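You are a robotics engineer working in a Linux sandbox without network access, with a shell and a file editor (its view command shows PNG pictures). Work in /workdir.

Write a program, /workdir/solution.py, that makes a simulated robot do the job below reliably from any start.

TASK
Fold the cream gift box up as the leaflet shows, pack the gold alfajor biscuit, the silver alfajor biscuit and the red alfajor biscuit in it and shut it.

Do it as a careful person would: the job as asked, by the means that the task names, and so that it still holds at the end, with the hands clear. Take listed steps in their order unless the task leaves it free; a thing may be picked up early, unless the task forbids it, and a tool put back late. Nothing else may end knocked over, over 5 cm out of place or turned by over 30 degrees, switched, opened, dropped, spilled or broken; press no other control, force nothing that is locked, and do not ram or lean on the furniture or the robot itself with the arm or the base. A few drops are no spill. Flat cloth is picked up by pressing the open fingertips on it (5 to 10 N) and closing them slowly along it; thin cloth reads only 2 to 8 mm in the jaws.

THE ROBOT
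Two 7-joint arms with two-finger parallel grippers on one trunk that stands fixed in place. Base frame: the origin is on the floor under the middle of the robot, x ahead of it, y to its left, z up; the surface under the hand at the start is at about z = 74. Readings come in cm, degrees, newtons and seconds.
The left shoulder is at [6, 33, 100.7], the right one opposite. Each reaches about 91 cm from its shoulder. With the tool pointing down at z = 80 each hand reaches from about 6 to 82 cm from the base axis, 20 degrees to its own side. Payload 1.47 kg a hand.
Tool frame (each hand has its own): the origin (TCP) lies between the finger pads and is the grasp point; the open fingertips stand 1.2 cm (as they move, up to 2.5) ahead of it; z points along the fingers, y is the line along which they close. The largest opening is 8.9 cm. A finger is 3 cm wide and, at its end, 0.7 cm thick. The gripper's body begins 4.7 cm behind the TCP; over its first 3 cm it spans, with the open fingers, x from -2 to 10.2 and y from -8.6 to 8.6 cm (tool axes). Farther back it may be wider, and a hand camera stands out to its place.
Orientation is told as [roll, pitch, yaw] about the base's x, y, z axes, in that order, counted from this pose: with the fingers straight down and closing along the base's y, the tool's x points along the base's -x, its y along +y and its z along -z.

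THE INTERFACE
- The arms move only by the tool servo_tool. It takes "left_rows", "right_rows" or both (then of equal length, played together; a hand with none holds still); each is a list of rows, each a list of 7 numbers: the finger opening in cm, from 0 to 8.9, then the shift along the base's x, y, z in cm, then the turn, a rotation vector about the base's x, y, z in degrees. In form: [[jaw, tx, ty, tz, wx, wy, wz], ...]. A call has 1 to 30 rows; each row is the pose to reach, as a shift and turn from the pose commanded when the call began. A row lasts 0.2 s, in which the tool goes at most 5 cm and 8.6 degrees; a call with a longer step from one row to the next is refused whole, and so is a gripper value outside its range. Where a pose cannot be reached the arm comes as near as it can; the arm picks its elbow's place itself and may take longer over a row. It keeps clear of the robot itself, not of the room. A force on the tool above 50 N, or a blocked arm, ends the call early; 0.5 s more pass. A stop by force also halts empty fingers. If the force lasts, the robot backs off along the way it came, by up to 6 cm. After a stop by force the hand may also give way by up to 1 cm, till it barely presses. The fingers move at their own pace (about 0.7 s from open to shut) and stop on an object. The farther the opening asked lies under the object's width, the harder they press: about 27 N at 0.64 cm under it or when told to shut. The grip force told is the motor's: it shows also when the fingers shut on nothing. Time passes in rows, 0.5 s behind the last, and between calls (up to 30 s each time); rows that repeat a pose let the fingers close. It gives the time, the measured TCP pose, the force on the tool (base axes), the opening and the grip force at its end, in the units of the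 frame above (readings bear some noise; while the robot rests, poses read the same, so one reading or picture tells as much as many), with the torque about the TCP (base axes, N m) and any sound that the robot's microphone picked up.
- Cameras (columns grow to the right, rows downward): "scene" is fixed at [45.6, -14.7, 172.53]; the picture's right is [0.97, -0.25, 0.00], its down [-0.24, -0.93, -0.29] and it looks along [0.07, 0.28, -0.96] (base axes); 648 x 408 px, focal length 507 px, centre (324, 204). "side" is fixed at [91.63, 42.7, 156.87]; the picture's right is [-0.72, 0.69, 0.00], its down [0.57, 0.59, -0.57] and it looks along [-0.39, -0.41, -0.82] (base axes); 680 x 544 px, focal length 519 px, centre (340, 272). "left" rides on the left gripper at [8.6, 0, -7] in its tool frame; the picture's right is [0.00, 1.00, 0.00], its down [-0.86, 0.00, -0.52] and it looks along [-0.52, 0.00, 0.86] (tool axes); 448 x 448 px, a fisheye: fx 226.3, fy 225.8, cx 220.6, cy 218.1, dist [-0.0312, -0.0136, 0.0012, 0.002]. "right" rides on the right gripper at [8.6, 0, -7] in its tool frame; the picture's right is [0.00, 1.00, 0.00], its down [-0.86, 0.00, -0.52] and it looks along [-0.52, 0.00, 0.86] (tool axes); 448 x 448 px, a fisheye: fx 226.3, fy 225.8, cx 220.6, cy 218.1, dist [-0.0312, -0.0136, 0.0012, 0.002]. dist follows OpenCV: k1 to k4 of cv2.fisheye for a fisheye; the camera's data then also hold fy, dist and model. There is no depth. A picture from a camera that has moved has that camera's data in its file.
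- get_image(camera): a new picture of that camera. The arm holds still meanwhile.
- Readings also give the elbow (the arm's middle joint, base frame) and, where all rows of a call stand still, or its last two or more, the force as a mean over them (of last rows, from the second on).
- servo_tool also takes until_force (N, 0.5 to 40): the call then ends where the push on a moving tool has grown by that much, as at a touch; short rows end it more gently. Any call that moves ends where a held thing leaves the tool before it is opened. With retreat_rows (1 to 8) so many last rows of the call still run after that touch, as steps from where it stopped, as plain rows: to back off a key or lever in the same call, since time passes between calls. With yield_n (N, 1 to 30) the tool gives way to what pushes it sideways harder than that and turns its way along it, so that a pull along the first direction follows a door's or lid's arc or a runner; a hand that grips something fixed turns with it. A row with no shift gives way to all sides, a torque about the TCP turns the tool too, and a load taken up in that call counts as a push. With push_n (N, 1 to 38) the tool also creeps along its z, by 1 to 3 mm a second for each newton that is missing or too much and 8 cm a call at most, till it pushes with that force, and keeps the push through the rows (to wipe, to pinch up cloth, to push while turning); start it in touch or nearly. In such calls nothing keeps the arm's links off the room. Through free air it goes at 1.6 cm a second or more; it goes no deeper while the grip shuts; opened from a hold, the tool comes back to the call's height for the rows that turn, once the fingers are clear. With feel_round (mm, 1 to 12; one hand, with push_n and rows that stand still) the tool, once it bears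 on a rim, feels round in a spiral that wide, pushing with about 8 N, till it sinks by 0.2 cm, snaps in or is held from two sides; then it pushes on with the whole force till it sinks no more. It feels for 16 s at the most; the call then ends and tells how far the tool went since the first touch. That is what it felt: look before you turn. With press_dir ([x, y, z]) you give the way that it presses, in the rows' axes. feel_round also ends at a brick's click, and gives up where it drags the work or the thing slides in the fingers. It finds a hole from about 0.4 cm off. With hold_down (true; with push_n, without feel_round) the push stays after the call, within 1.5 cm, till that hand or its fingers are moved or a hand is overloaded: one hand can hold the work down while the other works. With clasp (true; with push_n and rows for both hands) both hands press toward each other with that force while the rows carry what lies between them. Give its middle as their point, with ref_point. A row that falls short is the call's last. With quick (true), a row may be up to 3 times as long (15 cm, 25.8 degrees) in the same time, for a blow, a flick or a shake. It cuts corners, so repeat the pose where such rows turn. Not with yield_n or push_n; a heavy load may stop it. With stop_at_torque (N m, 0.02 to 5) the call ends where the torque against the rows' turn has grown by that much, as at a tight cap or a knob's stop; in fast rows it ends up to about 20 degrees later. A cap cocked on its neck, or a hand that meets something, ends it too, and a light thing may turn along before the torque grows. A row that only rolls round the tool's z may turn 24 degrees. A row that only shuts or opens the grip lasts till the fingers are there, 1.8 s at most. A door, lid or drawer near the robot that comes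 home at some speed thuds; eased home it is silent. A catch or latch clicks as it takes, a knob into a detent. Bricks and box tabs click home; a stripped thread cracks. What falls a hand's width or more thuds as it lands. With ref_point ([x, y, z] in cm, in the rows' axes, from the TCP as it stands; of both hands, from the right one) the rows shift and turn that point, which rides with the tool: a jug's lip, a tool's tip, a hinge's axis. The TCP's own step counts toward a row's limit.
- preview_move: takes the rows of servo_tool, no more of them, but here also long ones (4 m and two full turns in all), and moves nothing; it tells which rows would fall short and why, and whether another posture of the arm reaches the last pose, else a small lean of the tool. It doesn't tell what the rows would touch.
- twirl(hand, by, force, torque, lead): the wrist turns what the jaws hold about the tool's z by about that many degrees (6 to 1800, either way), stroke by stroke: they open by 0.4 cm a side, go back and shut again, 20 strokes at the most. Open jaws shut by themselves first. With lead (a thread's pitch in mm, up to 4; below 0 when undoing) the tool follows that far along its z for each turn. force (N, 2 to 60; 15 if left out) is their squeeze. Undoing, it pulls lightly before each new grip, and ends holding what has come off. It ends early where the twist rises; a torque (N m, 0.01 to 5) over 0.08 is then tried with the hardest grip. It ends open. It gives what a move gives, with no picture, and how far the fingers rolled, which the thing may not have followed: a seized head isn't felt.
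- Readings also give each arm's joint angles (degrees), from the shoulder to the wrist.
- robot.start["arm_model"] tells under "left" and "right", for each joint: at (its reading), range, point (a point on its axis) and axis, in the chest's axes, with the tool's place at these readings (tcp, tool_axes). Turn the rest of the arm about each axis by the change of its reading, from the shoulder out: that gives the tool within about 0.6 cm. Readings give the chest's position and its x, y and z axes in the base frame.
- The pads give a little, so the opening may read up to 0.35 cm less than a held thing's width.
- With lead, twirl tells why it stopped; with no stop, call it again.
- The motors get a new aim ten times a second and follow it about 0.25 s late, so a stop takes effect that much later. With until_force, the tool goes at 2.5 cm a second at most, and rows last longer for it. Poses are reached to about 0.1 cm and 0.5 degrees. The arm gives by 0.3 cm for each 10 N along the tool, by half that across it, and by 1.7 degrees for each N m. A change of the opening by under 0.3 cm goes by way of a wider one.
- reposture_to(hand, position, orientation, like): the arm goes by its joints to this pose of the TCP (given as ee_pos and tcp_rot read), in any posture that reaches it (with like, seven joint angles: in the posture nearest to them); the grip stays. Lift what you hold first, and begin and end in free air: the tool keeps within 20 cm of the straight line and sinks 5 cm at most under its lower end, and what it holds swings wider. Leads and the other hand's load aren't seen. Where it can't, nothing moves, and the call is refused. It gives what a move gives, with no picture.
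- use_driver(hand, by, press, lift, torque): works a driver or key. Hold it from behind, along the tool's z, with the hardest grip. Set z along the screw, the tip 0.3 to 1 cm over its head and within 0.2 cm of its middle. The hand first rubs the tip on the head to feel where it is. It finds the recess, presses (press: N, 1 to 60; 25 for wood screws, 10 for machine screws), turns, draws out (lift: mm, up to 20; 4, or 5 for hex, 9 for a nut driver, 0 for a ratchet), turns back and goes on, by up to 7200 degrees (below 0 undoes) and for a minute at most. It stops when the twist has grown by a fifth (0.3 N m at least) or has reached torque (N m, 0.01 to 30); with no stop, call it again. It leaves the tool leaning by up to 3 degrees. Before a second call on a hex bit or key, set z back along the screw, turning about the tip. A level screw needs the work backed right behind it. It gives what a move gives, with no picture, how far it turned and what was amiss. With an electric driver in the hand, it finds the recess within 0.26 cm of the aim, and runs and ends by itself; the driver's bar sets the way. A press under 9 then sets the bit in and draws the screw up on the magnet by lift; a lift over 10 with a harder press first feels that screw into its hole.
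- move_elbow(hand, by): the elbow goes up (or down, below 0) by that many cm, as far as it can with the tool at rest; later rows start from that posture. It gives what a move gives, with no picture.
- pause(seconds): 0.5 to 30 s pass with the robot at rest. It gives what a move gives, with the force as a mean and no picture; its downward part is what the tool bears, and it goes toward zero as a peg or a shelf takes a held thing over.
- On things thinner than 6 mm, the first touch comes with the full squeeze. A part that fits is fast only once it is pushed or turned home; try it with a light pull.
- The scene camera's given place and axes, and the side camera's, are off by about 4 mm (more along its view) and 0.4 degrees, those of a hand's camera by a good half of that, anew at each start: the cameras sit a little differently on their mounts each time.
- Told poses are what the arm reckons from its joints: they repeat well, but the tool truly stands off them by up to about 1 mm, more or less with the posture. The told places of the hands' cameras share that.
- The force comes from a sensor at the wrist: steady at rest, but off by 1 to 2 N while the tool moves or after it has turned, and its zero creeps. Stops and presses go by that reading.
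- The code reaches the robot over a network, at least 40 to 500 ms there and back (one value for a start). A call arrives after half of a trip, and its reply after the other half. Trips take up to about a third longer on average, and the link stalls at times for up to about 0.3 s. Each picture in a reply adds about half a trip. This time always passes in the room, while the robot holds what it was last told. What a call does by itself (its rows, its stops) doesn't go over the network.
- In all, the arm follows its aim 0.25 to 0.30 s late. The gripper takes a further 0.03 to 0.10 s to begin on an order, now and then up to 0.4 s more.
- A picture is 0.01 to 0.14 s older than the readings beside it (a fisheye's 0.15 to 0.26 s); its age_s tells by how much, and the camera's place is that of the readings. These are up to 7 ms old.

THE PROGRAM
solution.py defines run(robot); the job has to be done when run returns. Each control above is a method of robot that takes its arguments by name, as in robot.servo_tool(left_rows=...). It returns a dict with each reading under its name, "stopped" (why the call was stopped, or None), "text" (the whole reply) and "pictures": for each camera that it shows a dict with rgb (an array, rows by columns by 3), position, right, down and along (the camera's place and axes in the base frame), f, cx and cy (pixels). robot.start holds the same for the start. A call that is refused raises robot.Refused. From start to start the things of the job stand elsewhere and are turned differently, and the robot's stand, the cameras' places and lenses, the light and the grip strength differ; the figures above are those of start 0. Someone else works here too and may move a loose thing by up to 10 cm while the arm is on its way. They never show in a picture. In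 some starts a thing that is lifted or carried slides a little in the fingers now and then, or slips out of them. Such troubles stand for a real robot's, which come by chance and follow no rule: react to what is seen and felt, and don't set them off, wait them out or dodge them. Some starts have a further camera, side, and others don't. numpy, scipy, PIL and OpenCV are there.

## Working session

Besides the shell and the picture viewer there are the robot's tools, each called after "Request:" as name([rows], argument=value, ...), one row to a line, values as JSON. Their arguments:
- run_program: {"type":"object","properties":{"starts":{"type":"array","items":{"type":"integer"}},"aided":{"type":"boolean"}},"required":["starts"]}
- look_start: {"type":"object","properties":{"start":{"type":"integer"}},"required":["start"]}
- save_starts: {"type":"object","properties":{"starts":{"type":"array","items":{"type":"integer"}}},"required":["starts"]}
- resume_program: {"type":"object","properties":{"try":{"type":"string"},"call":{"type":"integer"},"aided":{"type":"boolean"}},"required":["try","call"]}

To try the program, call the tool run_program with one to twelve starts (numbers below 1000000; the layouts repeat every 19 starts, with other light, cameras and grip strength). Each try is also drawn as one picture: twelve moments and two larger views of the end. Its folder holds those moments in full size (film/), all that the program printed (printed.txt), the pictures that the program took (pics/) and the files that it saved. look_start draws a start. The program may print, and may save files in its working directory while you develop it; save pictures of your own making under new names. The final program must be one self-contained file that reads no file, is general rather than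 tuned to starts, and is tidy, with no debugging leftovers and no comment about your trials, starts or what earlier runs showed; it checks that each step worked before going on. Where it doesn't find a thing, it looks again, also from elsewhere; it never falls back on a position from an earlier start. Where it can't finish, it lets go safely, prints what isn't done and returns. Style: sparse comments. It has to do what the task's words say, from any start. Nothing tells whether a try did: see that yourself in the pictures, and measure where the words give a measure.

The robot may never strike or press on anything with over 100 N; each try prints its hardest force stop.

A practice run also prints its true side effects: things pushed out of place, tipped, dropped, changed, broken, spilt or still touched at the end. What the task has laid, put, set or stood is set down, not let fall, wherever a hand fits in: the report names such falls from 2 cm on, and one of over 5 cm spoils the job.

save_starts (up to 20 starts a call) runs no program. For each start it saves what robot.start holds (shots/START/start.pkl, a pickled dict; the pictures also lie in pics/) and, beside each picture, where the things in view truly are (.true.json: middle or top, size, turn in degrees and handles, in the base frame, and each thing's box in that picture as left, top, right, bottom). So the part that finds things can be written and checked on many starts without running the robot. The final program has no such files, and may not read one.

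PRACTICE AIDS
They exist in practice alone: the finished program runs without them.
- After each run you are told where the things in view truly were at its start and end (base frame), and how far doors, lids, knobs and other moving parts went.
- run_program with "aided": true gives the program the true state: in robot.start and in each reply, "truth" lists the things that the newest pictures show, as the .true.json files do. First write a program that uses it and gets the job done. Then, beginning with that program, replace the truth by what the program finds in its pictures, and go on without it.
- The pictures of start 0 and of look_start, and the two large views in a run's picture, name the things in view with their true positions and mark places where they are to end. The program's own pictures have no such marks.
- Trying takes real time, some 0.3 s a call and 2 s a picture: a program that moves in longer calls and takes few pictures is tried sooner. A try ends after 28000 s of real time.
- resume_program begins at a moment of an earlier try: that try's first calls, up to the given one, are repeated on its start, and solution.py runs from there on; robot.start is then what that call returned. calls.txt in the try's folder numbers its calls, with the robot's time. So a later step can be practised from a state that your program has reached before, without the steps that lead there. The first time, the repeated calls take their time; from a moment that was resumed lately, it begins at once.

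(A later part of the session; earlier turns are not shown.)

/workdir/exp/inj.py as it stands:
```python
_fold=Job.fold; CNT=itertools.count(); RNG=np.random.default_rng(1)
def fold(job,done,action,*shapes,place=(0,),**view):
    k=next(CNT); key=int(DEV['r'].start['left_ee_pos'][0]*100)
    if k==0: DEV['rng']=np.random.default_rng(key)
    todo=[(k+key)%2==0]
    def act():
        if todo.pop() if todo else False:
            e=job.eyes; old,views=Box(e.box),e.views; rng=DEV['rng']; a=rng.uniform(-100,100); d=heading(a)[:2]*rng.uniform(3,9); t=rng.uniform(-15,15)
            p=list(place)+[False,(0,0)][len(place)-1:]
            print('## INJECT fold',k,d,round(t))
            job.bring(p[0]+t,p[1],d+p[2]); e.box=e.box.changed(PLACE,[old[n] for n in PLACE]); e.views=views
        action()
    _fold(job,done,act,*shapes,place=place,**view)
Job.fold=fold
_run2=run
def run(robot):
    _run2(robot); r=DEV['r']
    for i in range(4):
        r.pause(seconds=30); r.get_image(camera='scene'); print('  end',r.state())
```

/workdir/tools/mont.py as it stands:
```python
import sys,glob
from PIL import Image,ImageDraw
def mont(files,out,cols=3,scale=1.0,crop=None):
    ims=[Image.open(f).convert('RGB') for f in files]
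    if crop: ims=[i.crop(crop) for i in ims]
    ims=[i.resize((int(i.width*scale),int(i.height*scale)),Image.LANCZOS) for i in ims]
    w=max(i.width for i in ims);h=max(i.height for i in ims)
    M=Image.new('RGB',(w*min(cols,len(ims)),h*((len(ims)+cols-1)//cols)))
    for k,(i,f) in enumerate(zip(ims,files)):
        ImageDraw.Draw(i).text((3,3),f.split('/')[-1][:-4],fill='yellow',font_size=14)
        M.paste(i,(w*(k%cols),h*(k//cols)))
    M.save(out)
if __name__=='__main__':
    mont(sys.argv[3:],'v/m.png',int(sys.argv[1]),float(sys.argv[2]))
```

Request:
run_program(starts=[0,2,4,7], aided=true)

```text
start 0: the program ran to its end; ended at 6704 s after 3455 calls; force stops 0; side effects: none; picture: runs/046_start0/film.png
truly, at the start (base frame, cm): cream gift box middle [57.4, 5.3, 74.1], turned -94.0 degrees; alfajor biscuit middle [76.2, 24.5, 74.9], turned 19.0 degrees; cream gift box inside top [57.5, 5.3, 74.3], turned -94.0 degrees; alfajor biscuit middle [53.8, -16.1, 74.9], turned -102.0 degrees; alfajor biscuit middle [45.9, 28.4, 74.9], turned 66.0 degrees; cream gift box right front ear middle [48.4, -6.3, 74.1], turned to -0.0 degrees (shut 90.0, open 0.0); cream gift box left front ear middle [50.3, 18.2, 74.1], turned to -0.0 degrees (shut 90.0, open 0.0); cream gift box right side middle [56.4, -7.0, 74.1], turned to 0.0 degrees (shut 90.0, open 0.0); cream gift box left side middle [58.3, 17.6, 74.1], turned to 0.0 degrees (shut 90.0, open 0.0); cream gift box wall top middle [47.1, 6.1, 74.1], turned to -0.0 degrees (shut 90.0, open 0.0); cream gift box inner wall middle [44.7, 6.3, 74.1], turned to -0.0 degrees (shut 90.0, open 0.0); cream gift box front wall middle [49.6, 5.9, 74.1], turned to -0.0 degrees (shut 90.0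, open 0.0); cream gift box right back ear middle [64.1, -7.5, 74.1], turned to 0.0 degrees (shut 90.0, open 0.0); cream gift box left back ear middle [66.1, 17.0, 74.1], turned to 0.0 degrees (shut 90.0, open 0.0); cream gift box back wall middle [65.2, 4.7, 74.1], turned to -0.0 degrees (shut 90.0, open 0.0); cream gift box right lid wing middle [71.8, -7.1, 74.1], turned to 0.0 degrees (shut 90.0, open 0.0)
truly, at the end (base frame, cm): cream gift box middle [49.5, 0.9, 74.1], turned -90.0 degrees; alfajor biscuit middle [84.9, 23.1, 74.9], turned 11.0 degrees; cream gift box inside top [49.7, 0.9, 74.3], turned -90.0 degrees; alfajor biscuit middle [50.3, -35.5, 74.9], turned -102.0 degrees; alfajor biscuit middle [45.9, 28.4, 74.9], turned 66.0 degrees; cream gift box left side middle [49.6, 11.0, 76.3], turned to 89.7 degrees (shut 90.0, open 0.0); cream gift box left lid wing middle [61.3, 10.4, 81.9], turned to 95.3 degrees (shut 90.0, open 0.0); cream gift box right side middle [49.5, -9.3, 76.3], turned to 89.0 degrees (shut 90.0, open 0.0); cream gift box right lid wing middle [61.3, -8.7, 81.9], turned to 97.7 degrees (shut 90.0, open 0.0); cream gift box left front ear middle [44.2, 8.3, 76.3], turned to 89.5 degrees (shut 90.0, open 0.0); cream gift box left back ear middle [55.0, 8.6, 76.3], turned to 85.7 degrees (shut 90.0, open 0.0); cream gift box right front ear middle [44.2, -6.6, 76.3], turned to 89.5 degrees (shut 90.0, open 0.0); cream gift box right back ear middle [55.1, -6.9, 76.3], turned to 84.9 degrees (shut 90.0, open 0.0); cream gift box wall top middle [44.2, 0.9, 78.5], turned to 88.1 degrees (shut 90.0, open 0.0); cream gift box inner wall middle [44.6, 0.9, 76.4], turned to 90.9 degrees (shut 90.0, open 0.0); cream gift box front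 wall middle [43.8, 0.9, 76.3], turned to 89.3 degrees (shut 90.0, open 0.0)
truly, parts that move: cream gift box right front ear turns from 90 (shut) to 0 (open) degrees: -0 at the start, -10 to 147.6 on the way, 89.5 at the end; cream gift box left front ear turns from 90 (shut) to 0 (open) degrees: -0 at the start, -9.9 to 145.1 on the way, 89.5 at the end; cream gift box right side turns from 90 (shut) to 0 (open) degrees: 0 at the start, -0.1 to 139.2 on the way, 89 at the end; cream gift box left side turns from 90 (shut) to 0 (open) degrees: 0 at the start, -0.1 to 139.1 on the way, 89.7 at the end; cream gift box wall top turns from 90 (shut) to 0 (open) degrees: -0 at the start, -0.7 to 98.3 on the way, 88.1 at the end; cream gift box inner wall turns from 90 (shut) to 0 (open) degrees: -0 at the start, -1.5 to 110.1 on the way, 90.9 at the end; cream gift box front wall turns from 90 (shut) to 0 (open) degrees: -0 at the start, -0 to 91 on the way, 89.3 at the end; cream gift box right back ear turns from 90 (shut) to 0 (open) degrees: 0 at the start, -10 to 145.1 on the way, 84.9 at the end
Stopped while packing the biscuits: the gold biscuit could not be moved. Not done: packing the biscuits, shutting the lid.

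start 2: the program ran to its end; ended at 1641 s after 779 calls; force stops 0; side effects: none; picture: runs/046_start2/film.png
truly, at the start (base frame, cm): cream gift box middle [55.1, 0.8, 74.1], turned -102.0 degrees; alfajor biscuit middle [49.2, 35.3, 74.9], turned 56.0 degrees; cream gift box inside top [55.3, 0.8, 74.3], turned -102.0 degrees; alfajor biscuit middle [62.1, -23.8, 74.9], turned -60.0 degrees; alfajor biscuit middle [61.8, 33.6, 74.9], turned 86.0 degrees; cream gift box right front ear middle [44.7, -9.5, 74.1], turned to -0.0 degrees (shut 90.0, open 0.0); cream gift box right side middle [52.5, -11.2, 74.1], turned to 0.0 degrees (shut 90.0, open 0.0); cream gift box inner wall middle [42.6, 3.5, 74.1], turned to -0.0 degrees (shut 90.0, open 0.0); cream gift box left front ear middle [49.8, 14.5, 74.1], turned to -0.0 degrees (shut 90.0, open 0.0); cream gift box wall top middle [45.0, 3.0, 74.1], turned to -0.0 degrees (shut 90.0, open 0.0); cream gift box front wall middle [47.4, 2.5, 74.1], turned to -0.0 degrees (shut 90.0, open 0.0); cream gift box right back ear middle [60.1, -12.8, 74.1], turned to 0.0 degrees (shut 90.0, open 0.0); cream gift box left side middle [57.7, 12.9, 74.1], turned to 0.0 degrees (shut 90.0, open 0.0); cream gift box back wall middle [62.8, -0.8, 74.1], turned to -0.0 degrees (shut 90.0, open 0.0)
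truly, at the end (base frame, cm): cream gift box middle [54.2, 0.9, 74.1], turned -1.0 degrees; alfajor biscuit middle [54.2, 1.4, 75.2], turned 146.0 degrees; cream gift box inside top [54.2, 1.1, 74.3], turned -1.0 degrees; alfajor biscuit middle [59.5, 0.9, 75.2], turned 28.0 degrees; alfajor biscuit middle [48.4, 1.5, 75.2], turned 175.0 degrees; cream gift box left back ear middle [46.5, 6.3, 76.3], turned to 89.3 degrees (shut 90.0, open 0.0); cream gift box back wall middle [54.2, 6.7, 76.3], turned to 87.1 degrees (shut 90.0, open 0.0); cream gift box wall top middle [54.1, -4.5, 78.5], turned to 87.9 degrees (shut 90.0, open 0.0); cream gift box left front ear middle [46.7, -4.4, 76.3], turned to 89.5 degrees (shut 90.0, open 0.0); cream gift box front wall middle [54.1, -4.8, 76.3], turned to 89.3 degrees (shut 90.0, open 0.0); cream gift box inner wall middle [54.1, -4.1, 76.4], turned to 91.2 degrees (shut 90.0, open 0.0); cream gift box lid flap middle [54.1, -3.6, 76.7], turned to 86.4 degrees (shut 90.0, open 0.0); cream gift box lid middle [54.2, 1.6, 78.4], turned to 93.0 degrees (shut 90.0, open 0.0); cream gift box left lid wing middle [44.6, 1.4, 76.9], turned to 95.6 degrees (shut 90.0, open 0.0); cream gift box right back ear middle [61.9, 6.2, 76.3], turned to 89.3 degrees (shut 90.0, open 0.0); cream gift box left side middle [44.0, 1.0, 76.3], turned to 89.6 degrees (shut 90.0, open 0.0)
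truly, parts that move: cream gift box right front ear turns from 90 (shut) to 0 (open) degrees: -0 at the start, -9.1 to 148 on the way, 89.5 at the end; cream gift box right side turns from 90 (shut) to 0 (open) degrees: 0 at the start, 0 to 138.7 on the way, 89 at the end; cream gift box inner wall turns from 90 (shut) to 0 (open) degrees: -0 at the start, -1.6 to 110.4 on the way, 91.2 at the end; cream gift box left front ear turns from 90 (shut) to 0 (open) degrees: -0 at the start, -8.4 to 146.9 on the way, 89.5 at the end; cream gift box wall top turns from 90 (shut) to 0 (open) degrees: -0 at the start, -0.7 to 98.7 on the way, 87.9 at the end; cream gift box front wall turns from 90 (shut) to 0 (open) degrees: -0 at the start, -0 to 91.2 on the way, 89.3 at the end; cream gift box right back ear turns from 90 (shut) to 0 (open) degrees: 0 at the start, -9 to 145.1 on the way, 89.3 at the end; cream gift box left side turns from 90 (shut) to 0 (open) degrees: 0 at the start, 0 to 138.4 on the way, 89.6 at the end
The box is folded, packed and shut.

start 4: the program ran to its end; ended at 1625 s after 823 calls; force stops 0; side effects: none; picture: runs/046_start4/film.png
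truly, at the start (base frame, cm): cream gift box middle [61.2, -2.4, 74.1], turned -96.0 degrees; alfajor biscuit middle [59.9, 29.3, 74.9], turned -15.0 degrees; cream gift box inside top [61.3, -2.5, 74.3], turned -96.0 degrees; alfajor biscuit middle [86.7, -22.9, 74.9], turned 103.0 degrees; alfajor biscuit middle [69.3, 19.3, 74.9], turned 0.0 degrees; cream gift box right front ear middle [51.8, -13.8, 74.1], turned to -0.0 degrees (shut 90.0, open 0.0); cream gift box right side middle [59.8, -14.7, 74.1], turned to 0.0 degrees (shut 90.0, open 0.0); cream gift box right back ear middle [67.5, -15.5, 74.1], turned to 0.0 degrees (shut 90.0, open 0.0); cream gift box left front ear middle [54.6, 10.7, 74.1], turned to -0.0 degrees (shut 90.0, open 0.0); cream gift box front wall middle [53.4, -1.6, 74.1], turned to -0.0 degrees (shut 90.0, open 0.0); cream gift box right lid wing middle [75.2, -15.3, 74.1], turned to 0.0 degrees (shut 90.0, open 0.0); cream gift box wall top middle [50.9, -1.3, 74.1], turned to -0.0 degrees (shut 90.0, open 0.0); cream gift box inner wall middle [48.5, -1.0, 74.1], turned to -0.0 degrees (shut 90.0, open 0.0); cream gift box back wall middle [69.0, -3.3, 74.1], turned to -0.0 degrees (shut 90.0, open 0.0); cream gift box left side middle [62.6, 9.8, 74.1], turned to 0.0 degrees (shut 90.0, open 0.0); cream gift box lid middle [76.2, -4.1, 74.1], turned to -0.0 degrees (shut 90.0, open 0.0)
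truly, at the end (base frame, cm): cream gift box middle [60.6, 0.9, 74.1], turned 0.0 degrees; alfajor biscuit middle [60.7, 1.5, 75.2], turned 75.0 degrees; cream gift box inside top [60.6, 1.1, 74.3], turned 0.0 degrees; alfajor biscuit middle [66.2, 1.0, 75.2], turned -168.0 degrees; alfajor biscuit middle [54.8, 1.5, 75.2], turned 90.0 degrees; cream gift box left back ear middle [52.9, 6.3, 76.3], turned to 89.3 degrees (shut 90.0, open 0.0); cream gift box left front ear middle [53.1, -4.4, 76.3], turned to 89.5 degrees (shut 90.0, open 0.0); cream gift box back wall middle [60.6, 6.7, 76.3], turned to 87.0 degrees (shut 90.0, open 0.0); cream gift box wall top middle [60.6, -4.4, 78.5], turned to 87.6 degrees (shut 90.0, open 0.0); cream gift box left lid wing middle [50.9, 1.4, 76.9], turned to 92.2 degrees (shut 90.0, open 0.0); cream gift box front wall middle [60.6, -4.8, 76.3], turned to 89.3 degrees (shut 90.0, open 0.0); cream gift box inner wall middle [60.6, -4.1, 76.4], turned to 91.5 degrees (shut 90.0, open 0.0); cream gift box left side middle [50.4, 0.9, 76.3], turned to 89.6 degrees (shut 90.0, open 0.0); cream gift box lid flap middle [60.6, -3.6, 76.7], turned to 86.5 degrees (shut 90.0, open 0.0); cream gift box lid middle [60.6, 1.6, 78.4], turned to 92.9 degrees (shut 90.0, open 0.0); cream gift box right back ear middle [68.3, 6.2, 76.3], turned to 89.3 degrees (shut 90.0, open 0.0)
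truly, parts that move: cream gift box right front ear turns from 90 (shut) to 0 (open) degrees: -0 at the start, -7.7 to 149.3 on the way, 89.5 at the end; cream gift box right side turns from 90 (shut) to 0 (open) degrees: 0 at the start, -0.1 to 138.1 on the way, 89 at the end; cream gift box right back ear turns from 90 (shut) to 0 (open) degrees: 0 at the start, -7.7 to 145.5 on the way, 89.3 at the end; cream gift box left front ear turns from 90 (shut) to 0 (open) degrees: -0 at the start, -6.7 to 147.1 on the way, 89.5 at the end; cream gift box front wall turns from 90 (shut) to 0 (open) degrees: -0 at the start, -0.1 to 91.6 on the way, 89.3 at the end; cream gift box right lid wing turns from 90 (shut) to 0 (open) degrees: 0 at the start, 0 to 164.9 on the way, 96.3 at the end; cream gift box wall top turns from 90 (shut) to 0 (open) degrees: -0 at the start, -0.5 to 98.8 on the way, 87.6 at the end; cream gift box inner wall turns from 90 (shut) to 0 (open) degrees: -0 at the start, -1.1 to 109.8 on the way, 91.5 at the end
The box is folded, packed and shut.

start 7: the program ran to its end; ended at 1609 s after 818 calls; force stops 0; side effects: none; picture: runs/046_start7/film.png
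truly, at the start (base frame, cm): cream gift box middle [53.2, -6.8, 74.1], turned -128.0 degrees; alfajor biscuit middle [54.1, 15.2, 74.9], turned -41.0 degrees; cream gift box inside top [53.3, -6.9, 74.3], turned -128.0 degrees; alfajor biscuit middle [65.0, -33.4, 74.9], turned 150.0 degrees; alfajor biscuit middle [66.1, 31.3, 74.9], turned 178.0 degrees; cream gift box right side middle [45.6, -16.5, 74.1], turned to 0.0 degrees (shut 90.0, open 0.0); cream gift box right front ear middle [39.3, -11.5, 74.1], turned to -0.0 degrees (shut 90.0, open 0.0); cream gift box right back ear middle [51.7, -21.2, 74.1], turned to 0.0 degrees (shut 90.0, open 0.0); cream gift box left front ear middle [54.4, 7.9, 74.1], turned to -0.0 degrees (shut 90.0, open 0.0); cream gift box inner wall middle [43.1, 1.1, 74.1], turned to -0.0 degrees (shut 90.0, open 0.0); cream gift box wall top middle [45.0, -0.4, 74.1], turned to -0.0 degrees (shut 90.0, open 0.0); cream gift box front wall middle [47.0, -1.9, 74.1], turned to -0.0 degrees (shut 90.0, open 0.0); cream gift box right lid wing middle [58.4, -25.1, 74.1], turned to 0.0 degrees (shut 90.0, open 0.0); cream gift box back wall middle [59.3, -11.6, 74.1], turned to -0.0 degrees (shut 90.0, open 0.0); cream gift box left side middle [60.7, 3.0, 74.1], turned to 0.0 degrees (shut 90.0, open 0.0); cream gift box lid middle [65.1, -16.0, 74.1], turned to -0.0 degrees (shut 90.0, open 0.0)
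truly, at the end (base frame, cm): cream gift box middle [54.1, 1.0, 74.1], turned 0.0 degrees; cream gift box inside top [54.1, 1.2, 74.3], turned 0.0 degrees; alfajor biscuit middle [59.6, 0.9, 75.2], turned -121.0 degrees; alfajor biscuit middle [47.9, 1.4, 75.2], turned -81.0 degrees; cream gift box left back ear middle [46.3, 6.3, 76.3], turned to 89.3 degrees (shut 90.0, open 0.0); cream gift box back wall middle [54.0, 6.8, 76.3], turned to 87.1 degrees (shut 90.0, open 0.0); cream gift box wall top middle [54.1, -4.4, 78.5], turned to 81.0 degrees (shut 90.0, open 0.0); cream gift box left front ear middle [46.6, -4.4, 76.3], turned to 89.5 degrees (shut 90.0, open 0.0); cream gift box front wall middle [54.1, -4.7, 76.3], turned to 89.4 degrees (shut 90.0, open 0.0); cream gift box inner wall middle [54.1, -4.0, 76.4], turned to 97.9 degrees (shut 90.0, open 0.0); cream gift box lid flap middle [54.1, -3.5, 76.7], turned to 86.4 degrees (shut 90.0, open 0.0); cream gift box lid middle [54.1, 1.7, 78.4], turned to 93.1 degrees (shut 90.0, open 0.0); cream gift box right back ear middle [61.8, 6.4, 76.3], turned to 89.4 degrees (shut 90.0, open 0.0); cream gift box left lid wing middle [44.5, 1.4, 76.9], turned to 95.3 degrees (shut 90.0, open 0.0); cream gift box left side middle [43.9, 1.0, 76.3], turned to 89.6 degrees (shut 90.0, open 0.0); cream gift box right front ear middle [61.6, -4.3, 76.3], turned to 89.5 degrees (shut 90.0, open 0.0)
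truly, parts that move: cream gift box right side turns from 90 (shut) to 0 (open) degrees: 0 at the start, 0 to 138.8 on the way, 88.6 at the end; cream gift box right front ear turns from 90 (shut) to 0 (open) degrees: -0 at the start, -9.2 to 145.6 on the way, 89.5 at the end; cream gift box right back ear turns from 90 (shut) to 0 (open) degrees: 0 at the start, -9.2 to 143.9 on the way, 89.4 at the end; cream gift box left front ear turns from 90 (shut) to 0 (open) degrees: -0 at the start, -9 to 147.8 on the way, 89.5 at the end; cream gift box inner wall turns from 90 (shut) to 0 (open) degrees: -0 at the start, -1.4 to 110.1 on the way, 97.9 at the end; cream gift box wall top turns from 90 (shut) to 0 (open) degrees: -0 at the start, -0.5 to 83.6 on the way, 81 at the end; cream gift box front wall turns from 90 (shut) to 0 (open) degrees: -0 at the start, -0 to 91.3 on the way, 89.4 at the end; cream gift box right lid wing turns from 90 (shut) to 0 (open) degrees: 0 at the start, 0 to 157.7 on the way, 93.7 at the end
The box is folded, packed and shut.
```

```bash
cd /workdir && python3 tools/sum.py; grep -h -A0 "^  end" runs/046_*/log.txt | cut -c1-150 | awk 'NR%4==1||NR%4==0'; for s in runs/046_*; do grep -h "^  bare" $s/log.txt | cut -c8- | grep -v 0.000 | tr '\n' ' '; echo; done
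```

```text
Wed Dec 23 04:10:25 2026
046_start0 looks 1 4 5 5 7 1 11 14 qmin 0.92 bare [0.264, 0.385] err [0.16, 0.2]  NOT DONE
    63 ## INJECT fold 0 [4.36 4.13] 4
    91 ## FAILED the box is no longer where it was
    167 ## INJECT fold 2 [7.89 2.87] 11
    192 ## FAILED the box is no longer where it was
    277 ## INJECT fold 4 [ 0.22 -5.83] 14
    302 ## FAILED the box is no longer where it was
    422 ## INJECT fold 6 [ 0.35 -5.24] 2
    447 ## FAILED the box is no longer where it was
    541 ## INJECT fold 8 [-0.74  4.72] -12
    566 ## FAILED the box is no longer where it was
    657 ## hunt gold
    682 ## hunt gold
    706 ## hunt gold
    730 ## hunt gold
046_start2 looks 2 4 5 5 3 4 8 3 5 qmin 0.75 bare [0.268, 0.317] err [0.32, 0.16]  back wall=84.2/87 lid=92.1/93 flap=87.3/86 DONE
    96 ## INJECT fold 1 [5.74 2.77] 14
    121 ## FAILED the box is no longer where it was
    192 ## INJECT fold 3 [ 3.46 -5.29] -7
    217 ## FAILED the box is no longer where it was
    335 ## INJECT fold 5 [ 1.18 -8.05] 2
    360 ## FAILED the box is no longer where it was
    448 ## INJECT fold 7 [ 1.45 -7.69] -6
    473 ## FAILED the box is no longer where it was
    687 ## INJECT fold 9 [ 6.94 -3.22] -15
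    712 ## FAILED the box is no longer where it was
046_start4 looks 1 4 5 5 7 1 11 3 2 qmin 0.88 bare [0.265, 0.35] err [0.25, 0.15]  back wall=83.5/87 lid=93.9/93 flap=88.8/86 DONE
    64 ## INJECT fold 0 [6.72 4.59] -8
    93 ## FAILED the box is no longer where it was
    172 ## INJECT fold 2 [4.34 5.84] 13
    197 ## FAILED the box is no longer where it was
    282 ## INJECT fold 4 [ 2.43 -4.35] -4
    322 ## FAILED found no edge to lift
    464 ## INJECT fold 6 [ 3.4  -6.37] 11
    489 ## FAILED the box is no longer where it was
    582 ## INJECT fold 8 [3.52 0.17] -6
    607 ## FAILED the box is no longer where it was
046_start7 looks 1 4 5 5 3 5 8 3 5 qmin 0.8 bare [0.382, 0.41] err [0.29, 0.37]  back wall=84.6/87 lid=103.4/93 flap=63.9/86 DONE
    88 ## INJECT fold 1 [4.4 1.8] 5
    113 ## FAILED the box is no longer where it was
    185 ## INJECT fold 3 [3.09 6.03] -13
    210 ## FAILED the box is no longer where it was
    327 ## INJECT fold 5 [0.73 7.36] -9
    352 ## FAILED the box is no longer where it was
    461 ## INJECT fold 7 [ 0.78 -4.59] -5
    486 ## FAILED the box is no longer where it was
    670 ## hunt red
    726 ## INJECT fold 9 [-0.82  6.85] -7
    751 ## FAILED the box is no longer where it was
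  end  box[49.5, 0.9, 74.1] 0/0 FW=89 IW=91 LBE=86 LFE=90 LLW=95 LS=90 RBE=85 RFE=90 RLW=98 RS=89 WT=88
--
  end  box[49.5, 0.9, 74.1] 0/0 FW=89 IW=91 LBE=86 LFE=90 LLW=95 LS=90 RBE=85 RFE=90 RLW=98 RS=89 WT=88
--
  end  box[54.2, 0.9, 74.1] 89/0 BW=87 FW=89 IW=91 LBE=89 LFE=90 LLW=96 LS=90 L=93 LF=86 RBE=89 WT=88
--
  end  box[54.2, 0.9, 74.1] 89/0 BW=87 FW=89 IW=91 LBE=89 LFE=90 LLW=96 LS=90 L=93 LF=86 RBE=89 WT=88
--
  end  box[60.6, 0.9, 74.1] 90/0 BW=87 FW=89 IW=92 LBE=89 LFE=90 LLW=92 LS=90 L=93 LF=86 RBE=89 WT=88
--
  end  box[60.6, 0.9, 74.1] 90/0 BW=87 FW=89 IW=92 LBE=89 LFE=90 LLW=92 LS=90 L=93 LF=86 RBE=89 WT=88
--
  end  box[54.1, 1.0, 74.1] 90/0 BW=87 FW=89 IW=98 LBE=89 LFE=90 LLW=95 LS=90 L=93 LF=86 RBE=89 RFE=90 WT=81
--
  end  box[54.1, 1.0, 74.1] 90/0 BW=87 FW=89 IW=98 LBE=89 LFE=90 LLW=95 LS=90 L=93 LF=86 RBE=89 RFE=90 WT=81
0.056 0.264 0.001 0.030 0.385 0.260 
0.160 0.268 0.080 0.317 0.002 0.003 0.154 0.001 
0.074 0.265 0.002 0.006 0.006 0.350 0.033 0.003 
0.175 0.192 0.382 0.237 0.004 0.003 0.410 0.004 
```

```bash
cd /workdir; tools/L 046_start0 644 686 150; tools/L 046_start7 274 318 130
```

```text
646 1382s fetch L(76.3 24.4 5.77 w6.3)
647 1386s fetch L(76.4 24.4 0.70 w6.3)
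648 1388s fetch L(76.5 24.4 0.54 w5.1) w5.13 g3.5
649 1389s fetch L(76.2 24.4 1.67 w4.9) w4.93 g0.1
   ! ['stopped in row 4 (left hand): the held thing left the tool; the commanded pose is now the measured one']
650 1391s fetch L(76.2 24.4 1.87 w6.2)
651 1393s fetch L(76.1 24.4 7.58 w6.2)
654 1398s sight L(70.2 24.3 15.96 w6.2)
657 1403s sight L(76.2 24.4 7.63 w6.2)
## hunt gold
658 1407s pair L(49.8 22.0 24.83 w0.0) R(49.7 -22.1 24.81 w0.0) LFE=90 WT=88
  b gold [76.8  24.57] [0.2  0.27]
666 1422s fetch L(77.1 24.6 7.82 w6.3) R(47.1 -29.0 22.52 w0.0) w0.00 g19.8 BW=43
  b gold [76.62 24.27] [ 0.02 -0.03]
669 1426s fetch L(76.9 24.2 5.70 w6.2)
670 1429s fetch L(76.8 24.2 0.74 w6.2)
671 1432s fetch L(76.9 24.2 0.50 w4.8) w4.84 g19.6
   ! ['stopped in row 3 (left hand): the held thing left the tool; the commanded pose is now the measured one']
672 1433s fetch L(76.9 24.2 0.50 w5.0) w4.99 g0.4 R(47.0 -29.0 22.50 w0.0) w0.00 g19.7
673 1437s fetch L(52.8 19.5 1.69 w4.9) w4.93 g0.1 FW=89 IW=91 LFE=90 WT=88
674 1439s fetch L(52.8 19.4 0.44 w4.9) w4.93 g0.1
675 1441s fetch L(52.7 19.4 0.67 w6.2)
676 1443s fetch L(52.7 19.5 7.61 w6.2)
679 1448s sight L(46.8 19.4 15.98 w6.2) RS=89
682 1453s sight L(52.7 19.5 7.66 w6.2) RBE=85
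## hunt gold
683 1457s pair L(49.7 22.0 24.79 w0.0) R(49.8 -22.0 24.87 w0.0) RFE=90 RLW=98 RS=89
  b gold [77.12 24.45] [0.12 0.25]
281 498s approach L(54.1 -0.6 1.54 w0.0) R(54.1 -17.5 1.13 w3.0) RBE=81 RS=67
  bare 0.000
285 502s bear_down L(54.2 -0.6 0.61 w0.0) Fl(-1 1 15) box[54.0, -3.5, 74.1] 90/0
286 503s press L(54.1 -0.6 0.60 w0.0) Fl(-2 3 20)
287 504s pry Fl(-2 3 20) R(54.1 -17.5 1.21 w3.0)
288 506s pry Fl(-2 2 20) R(54.2 -17.5 0.20 w3.0) Fr(-1 -1 5)
289 507s pry Fl(-2 2 20) R(54.2 -16.6 0.18 w3.2) Fr(-1 -9 7)
290 508s press Fl(-2 2 20) R(54.2 -16.6 0.18 w3.2) Fr(-0 -6 6)
291 511s pry Fl(-2 2 20) R(54.2 -16.3 2.50 w3.1) Fr(1 -5 -0) FW=9 IW=5 WT=6
292 514s pry Fl(-2 2 20) Fr(1 -5 0)
293 516s pry Fl(-2 2 20) R(54.2 -16.6 0.56 w3.1) Fr(0 -5 1) IW=2 WT=2
294 517s pry Fl(-2 2 20) R(54.1 -17.6 0.84 w3.0)
295 518s pry Fl(-2 2 20) R(54.1 -17.7 1.23 w3.0)
296 520s pry Fl(-2 2 19) R(54.2 -17.7 0.21 w3.0) Fr(0 0 3)
297 521s pry Fl(-2 2 20) R(54.2 -16.6 0.21 w3.1) Fr(-1 -6 6)
298 525s pry Fl(-2 2 20) R(54.1 -14.1 6.21 w3.1) Fr(-0 -4 1) FW=35 IW=8 WT=10
299 528s pry Fl(-1 2 20) Fr(0 -3 1) FW=36
300 530s pry Fl(-1 2 20) R(54.1 -17.7 6.58 w3.0) FW=14
301 533s slip_under Fl(-1 2 20) R(54.1 -17.5 0.72 w3.0) FW=9
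302 537s raise_front Fl(-1 2 20) R(54.1 -7.6 6.50 w3.1) Fr(0 -2 1) FW=88 IW=4 LFE=89 RFE=89 WT=5
303 539s raise_front Fl(-1 1 20) R(54.1 -7.8 4.76 w3.1) Fr(0 -2 2) FW=90 LFE=90 RFE=90 WT=2
304 543s raise_front Fl(-1 1 20) Fr(1 -2 2)
305 545s raise_front Fl(-1 2 20) R(54.2 -9.1 4.63 w0.3) Fr(2 -2 0) FW=91 LS=80
306 549s raise_front Fl(-1 1 20) R(54.1 -13.2 1.75 w0.3) Fr(-0 -3 6) FW=19 IW=9 LFE=84 RFE=83 WT=77
307 557s raise_front Fl(-1 1 20) Fr(1 -3 6) FW=18 IW=6 WT=81
308 559s raise_front Fl(-1 2 20) R(54.1 -11.8 3.69 w0.3) Fr(2 -2 1) FW=51 IW=2 WT=48
309 560s raise_front Fl(-1 1 20) R(54.1 -11.7 3.84 w4.8) FW=43 WT=46
310 564s roll_in Fl(-0 1 20) R(54.1 -16.9 4.61 w4.8)
311 567s roll_in Fl(-0 1 19) R(54.1 -13.3 5.93 w4.8) FW=55 WT=47
312 570s roll_in Fl(-1 1 19) R(54.1 -10.5 5.83 w4.8) FW=71 IW=2 LFE=85 WT=55
313 572s roll_in Fl(-1 1 20) R(54.1 -8.5 4.72 w4.8) Fr(0 -1 3) FW=84 IW=5 LFE=94 LS=81 RFE=106 RS=72 WT=65
314 574s roll_in Fl(-0 1 19) R(54.1 -7.5 3.57 w4.9) Fr(-0 -2 7) FW=91 IW=10 LFE=104 LS=85 RFE=120 RS=82 WT=72
315 576s roll_in Fl(0 1 19) R(54.1 -7.4 3.01 w4.3) Fr(-2 -3 10) IW=13 LFE=103 LS=89 RFE=115 RS=91 WT=84
316 577s roll_in Fl(2 -1 17) R(54.1 -7.3 3.27 w3.9) Fr(-12 -9 36) IW=18 LS=90 RFE=114 RS=92 WT=83
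317 579s roll_in Fl(1 0 18) R(54.2 -7.8 2.83 w2.9) Fr(-11 -6 35) IW=84 LFE=101 RFE=103 WT=46
318 580s roll_in Fl(1 0 18) R(54.2 -8.0 2.34 w2.7) Fr(-8 -8 26) box[54.1, -3.5, 74.1] 90/0 IW=101 LFE=96 LS=91 RFE=98 WT=44
```

```bash
cd /workdir && tools/L 046_start7 319 327 130; grep -h "^== .*side=" runs/046_start7/log.txt | sed 's/.*angle=[^ ]*//' | head -12; grep -o "RS=[0-9]*" runs/046_start7/log.txt | head -60 | tr '\n' ' '; echo; for s in runs/040_* runs/046_*; do echo -n "$(basename $s) "; awk '/raise_front/{exit} {for(i=1;i<=NF;i++) if($i~/^(LS|RS|LFE|RFE)=/){split($i,a,"="); v[a[1]]=a[2]}} END{printf "LS=%s RS=%s LFE=%s RFE=%s ",v["LS"],v["RS"],v["LFE"],v["RFE"]}' $s/log.txt; grep roll_in $s/log.txt | grep -o "Fr([^)]*)" | tr -d 'Fr()' | awk '{printf "%s ",$3}'; echo; done; ls runs/046_start0/pics | grep png | awk -F_ '$1>700 && $1<745' | tr '\n' ' '; grep get_image runs/046_start0/calls.txt | awk '$1>640&&$1<690{printf "%s ",$1}'
```

```text
319 583s roll_in Fl(0 2 19) R(54.3 -8.7 1.30 w1.1) Fr(2 -1 4) FW=90 IW=110 LFE=90 LS=88 RFE=90 RS=89 WT=67
320 584s roll_in Fl(0 2 19) R(54.3 -8.8 1.25 w1.0) Fr(-1 -4 7) FW=91 IW=107 WT=74
321 589s roll_in Fl(0 1 19) Fr(-1 -4 6) IW=106
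322 590s roll_in Fl(-0 2 20) R(54.1 -8.7 0.82 w1.0) Fr(0 -1 4) FW=90 RS=88 WT=75
323 592s roll_in Fl(0 2 19) R(54.1 -8.7 0.70 w4.0) IW=104
324 594s seat_tabs Fl(-0 2 19) R(54.1 -8.4 5.64 w0.0)
325 596s bear_down Fl(1 1 19) R(54.1 -8.4 4.56 w0.0) Fr(-4 -2 25) FW=91 IW=97 LFE=91 LS=89 RFE=91 RS=89 WT=82
   ! ['heard: click, click']
326 600s seat_tabs Fl(1 1 19) Fr(-4 -2 25) IW=96 WT=83
327 603s pair L(47.9 11.6 21.23 w0.0) R(47.9 -9.5 21.26 w0.0) box[54.1, -3.5, 74.2] 90/0 FW=89 LFE=90 RFE=90
== 330 fit q0.98 err(0.03 0.34 -0.2) x=54.1 y=-3.2 angle=89.8 front wall=86.7/89 wall top=85.4/83 inner wall=90.0/96 left side=90.
== 330 fit q0.98 err(0.08 0.31 -0.1) x=54.2 y=-3.2 angle=89.9
## 330 step 5 folding the back wall
  b red [66.4  31.58] [0.3  0.28]
## INJECT fold 5 [0.73 7.36] -9
  b red [66.4  31.59] [0.3  0.29]
 left side=83.5/82
 right side=0.8/0
 right side=82.7/82
 right side=76.1/77 right front ear=81.6/83 right back ear=84.7/82
 left side=80.6/82 left front ear=-2.4/-1 left back ear=0.6/-1
 left side=76.5/77 left front ear=85.7/84 left back ear=85.5/84
 front wall=86.7/89 wall top=85.4/83 inner wall=90.0/96 left side=90.8/89 right side=88.5
RS=30 RS=31 RS=12 RS=138 RS=139 RS=82 RS=78 RS=77 RS=77 RS=75 RS=67 RS=67 RS=67 RS=72 RS=82 RS=91 RS=92 RS=89 RS=88 RS=89 RS=89 RS=89 RS=89 RS=88 RS=88 RS=89 RS=89 RS=89 RS=89 RS=89 RS=89 RS=89 RS=89 
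040_start1 LS=82 RS=77 LFE=83 RFE=84 3 5 7 11 8 6 10 11 9 6 
040_start10 LS=82 RS=79 LFE=83 RFE=82 -0 -0 0 2 4 6 6 7 5 7 8 8 3 0 
040_start11 LS=82 RS=76 LFE=83 RFE=83 0 3 5 9 3 1 6 5 2 5 6 6 1 
040_start12 LS=82 RS=76 LFE=83 RFE=83 -0 2 4 3 6 1 8 8 2 6 8 9 3 
040_start14 LS=82 RS=76 LFE=83 RFE=83 2 1 2 4 6 7 10 9 5 6 8 5 6 1 
040_start16 LS=82 RS=78 LFE=83 RFE=83 3 3 3 5 7 7 15 9 6 9 7 7 8 14 13 8 3 
040_start17 LS=82 RS=76 LFE=84 RFE=84 -1 -1 2 5 5 2 4 0 2 5 2 2 
040_start18 LS=83 RS=77 LFE=84 RFE=83 1 1 1 3 6 7 5 3 8 8 4 12 11 7 3 
040_start3 LS=82 RS=78 LFE=84 RFE=84 0 -0 0 3 5 8 11 8 4 6 8 6 3 -1 
040_start5 LS=82 RS=76 LFE=83 RFE=84 3 6 10 6 9 6 7 4 12 10 4 
040_start6 LS=82 RS=75 LFE=84 RFE=85 3 6 4 8 9 8 5 5 8 10 5 
046_start0 LS=83 RS=78 LFE=83 RFE=84 1 4 3 5 10 10 3 6 8 5 4 
046_start2 LS=82 RS=76 LFE=84 RFE=84 2 5 3 5 12 8 7 9 10 10 2 
046_start4 LS=82 RS=74 LFE=84 RFE=84 1 1 1 4 7 15 11 8 5 6 6 6 9 8 8 11 12 5 1 1 1 1 1 2 4 5 2 0 1 2 2 4 1 
046_start7 LS=82 RS=67 LFE=84 RFE=82 3 7 10 36 35 26 4 7 6 4 
707_left.png 715_left.png 718_left.png 722_left.png 723_right.png 731_left.png 741_left.png 744_left.png 645 653 656 660 661 668 678 681 685 686 
```

```bash
cd /workdir && python3 tools/mont.py 3 0.85 runs/046_start0/pics/{707_left,715_left,718_left,722_left,731_left}.png start0/pics/000_scene.png; grep -A3 "^## hunt" runs/046_start0/log.txt | grep "b gold" | awk 'NR%4==1' | cut -c10-24 | tr '\n' ' '; grep "fetch.* w[45]\.[0-9][0-9] g" runs/046_start0/log.txt | awk '$1>690&&$1<900' | cut -c1-70 | head -24
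```

```text
[76.8  24.57] [ [78.38 24.08] [ [80.4 23.3] [-0 None None None None None None None None None None None None None None None None None None None None None None 696 1479s fetch L(77.3 24.1 0.51 w5.0) w4.99 g0.5
697 1483s fetch L(52.8 19.5 1.75 w5.0) w4.95 g0.1 FW=89 IW=91 LFE=90 W
698 1485s fetch L(52.8 19.4 0.52 w5.0) w4.95 g0.0
720 1526s fetch L(77.7 24.0 0.57 w5.0) w4.95 g0.3
721 1530s fetch L(52.8 19.5 1.70 w5.0) w4.95 g0.1 FW=89 IW=91 LFE=90 W
722 1532s fetch L(52.8 19.5 0.54 w5.0) w4.95 g0.2 Fl(0 1 1)
744 1573s fetch L(78.2 23.9 0.60 w5.0) w4.95 g0.0
745 1577s fetch L(52.9 19.5 1.70 w5.0) w4.95 g0.1 FW=89 IW=91 LFE=90 W
746 1579s fetch L(52.9 19.5 0.60 w5.0) w4.95 g0.2 Fl(-0 1 2)
768 1619s fetch L(78.7 23.8 0.64 w5.0) w4.95 g0.0 Fl(0 0 2)
769 1624s fetch L(52.9 19.5 1.80 w5.0) w4.95 g0.0 FW=89 IW=91 LFE=90 W
770 1626s fetch L(52.9 19.4 0.65 w5.0) w4.95 g0.3
792 1666s fetch L(79.2 23.6 0.73 w5.0) w4.95 g0.5 Fl(-0 0 2)
793 1671s fetch L(52.9 19.5 1.84 w5.0) w4.95 g0.1 FW=89 IW=91 LFE=90 W
794 1673s fetch L(53.0 19.5 0.72 w5.0) w4.95 g0.0
823 1727s fetch L(79.8 23.5 0.78 w5.0) w4.99 g0.4 Fl(-1 0 3)
824 1732s fetch L(52.0 18.9 1.82 w5.0) w4.95 g0.0 FW=89 IW=91 LFE=90 W
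825 1734s fetch L(52.0 18.9 0.79 w5.0) w4.95 g0.0
847 1775s fetch L(80.4 23.3 0.88 w5.0) w4.95 g0.5 Fl(-1 0 3)
848 1779s fetch L(52.0 18.9 1.89 w5.0) w4.95 g0.1 FW=89 IW=91 LFE=90 W
849 1781s fetch L(52.1 18.9 0.86 w5.0) w4.95 g0.4
871 1824s fetch L(81.0 23.1 0.91 w5.0) w4.95 g0.5 Fl(-1 0 4)
872 1828s fetch L(52.0 19.0 1.91 w4.9) w4.93 g0.0 FW=89 IW=91 LFE=90 W
873 1830s fetch L(52.1 19.0 0.91 w5.0) w4.95 g0.6
```

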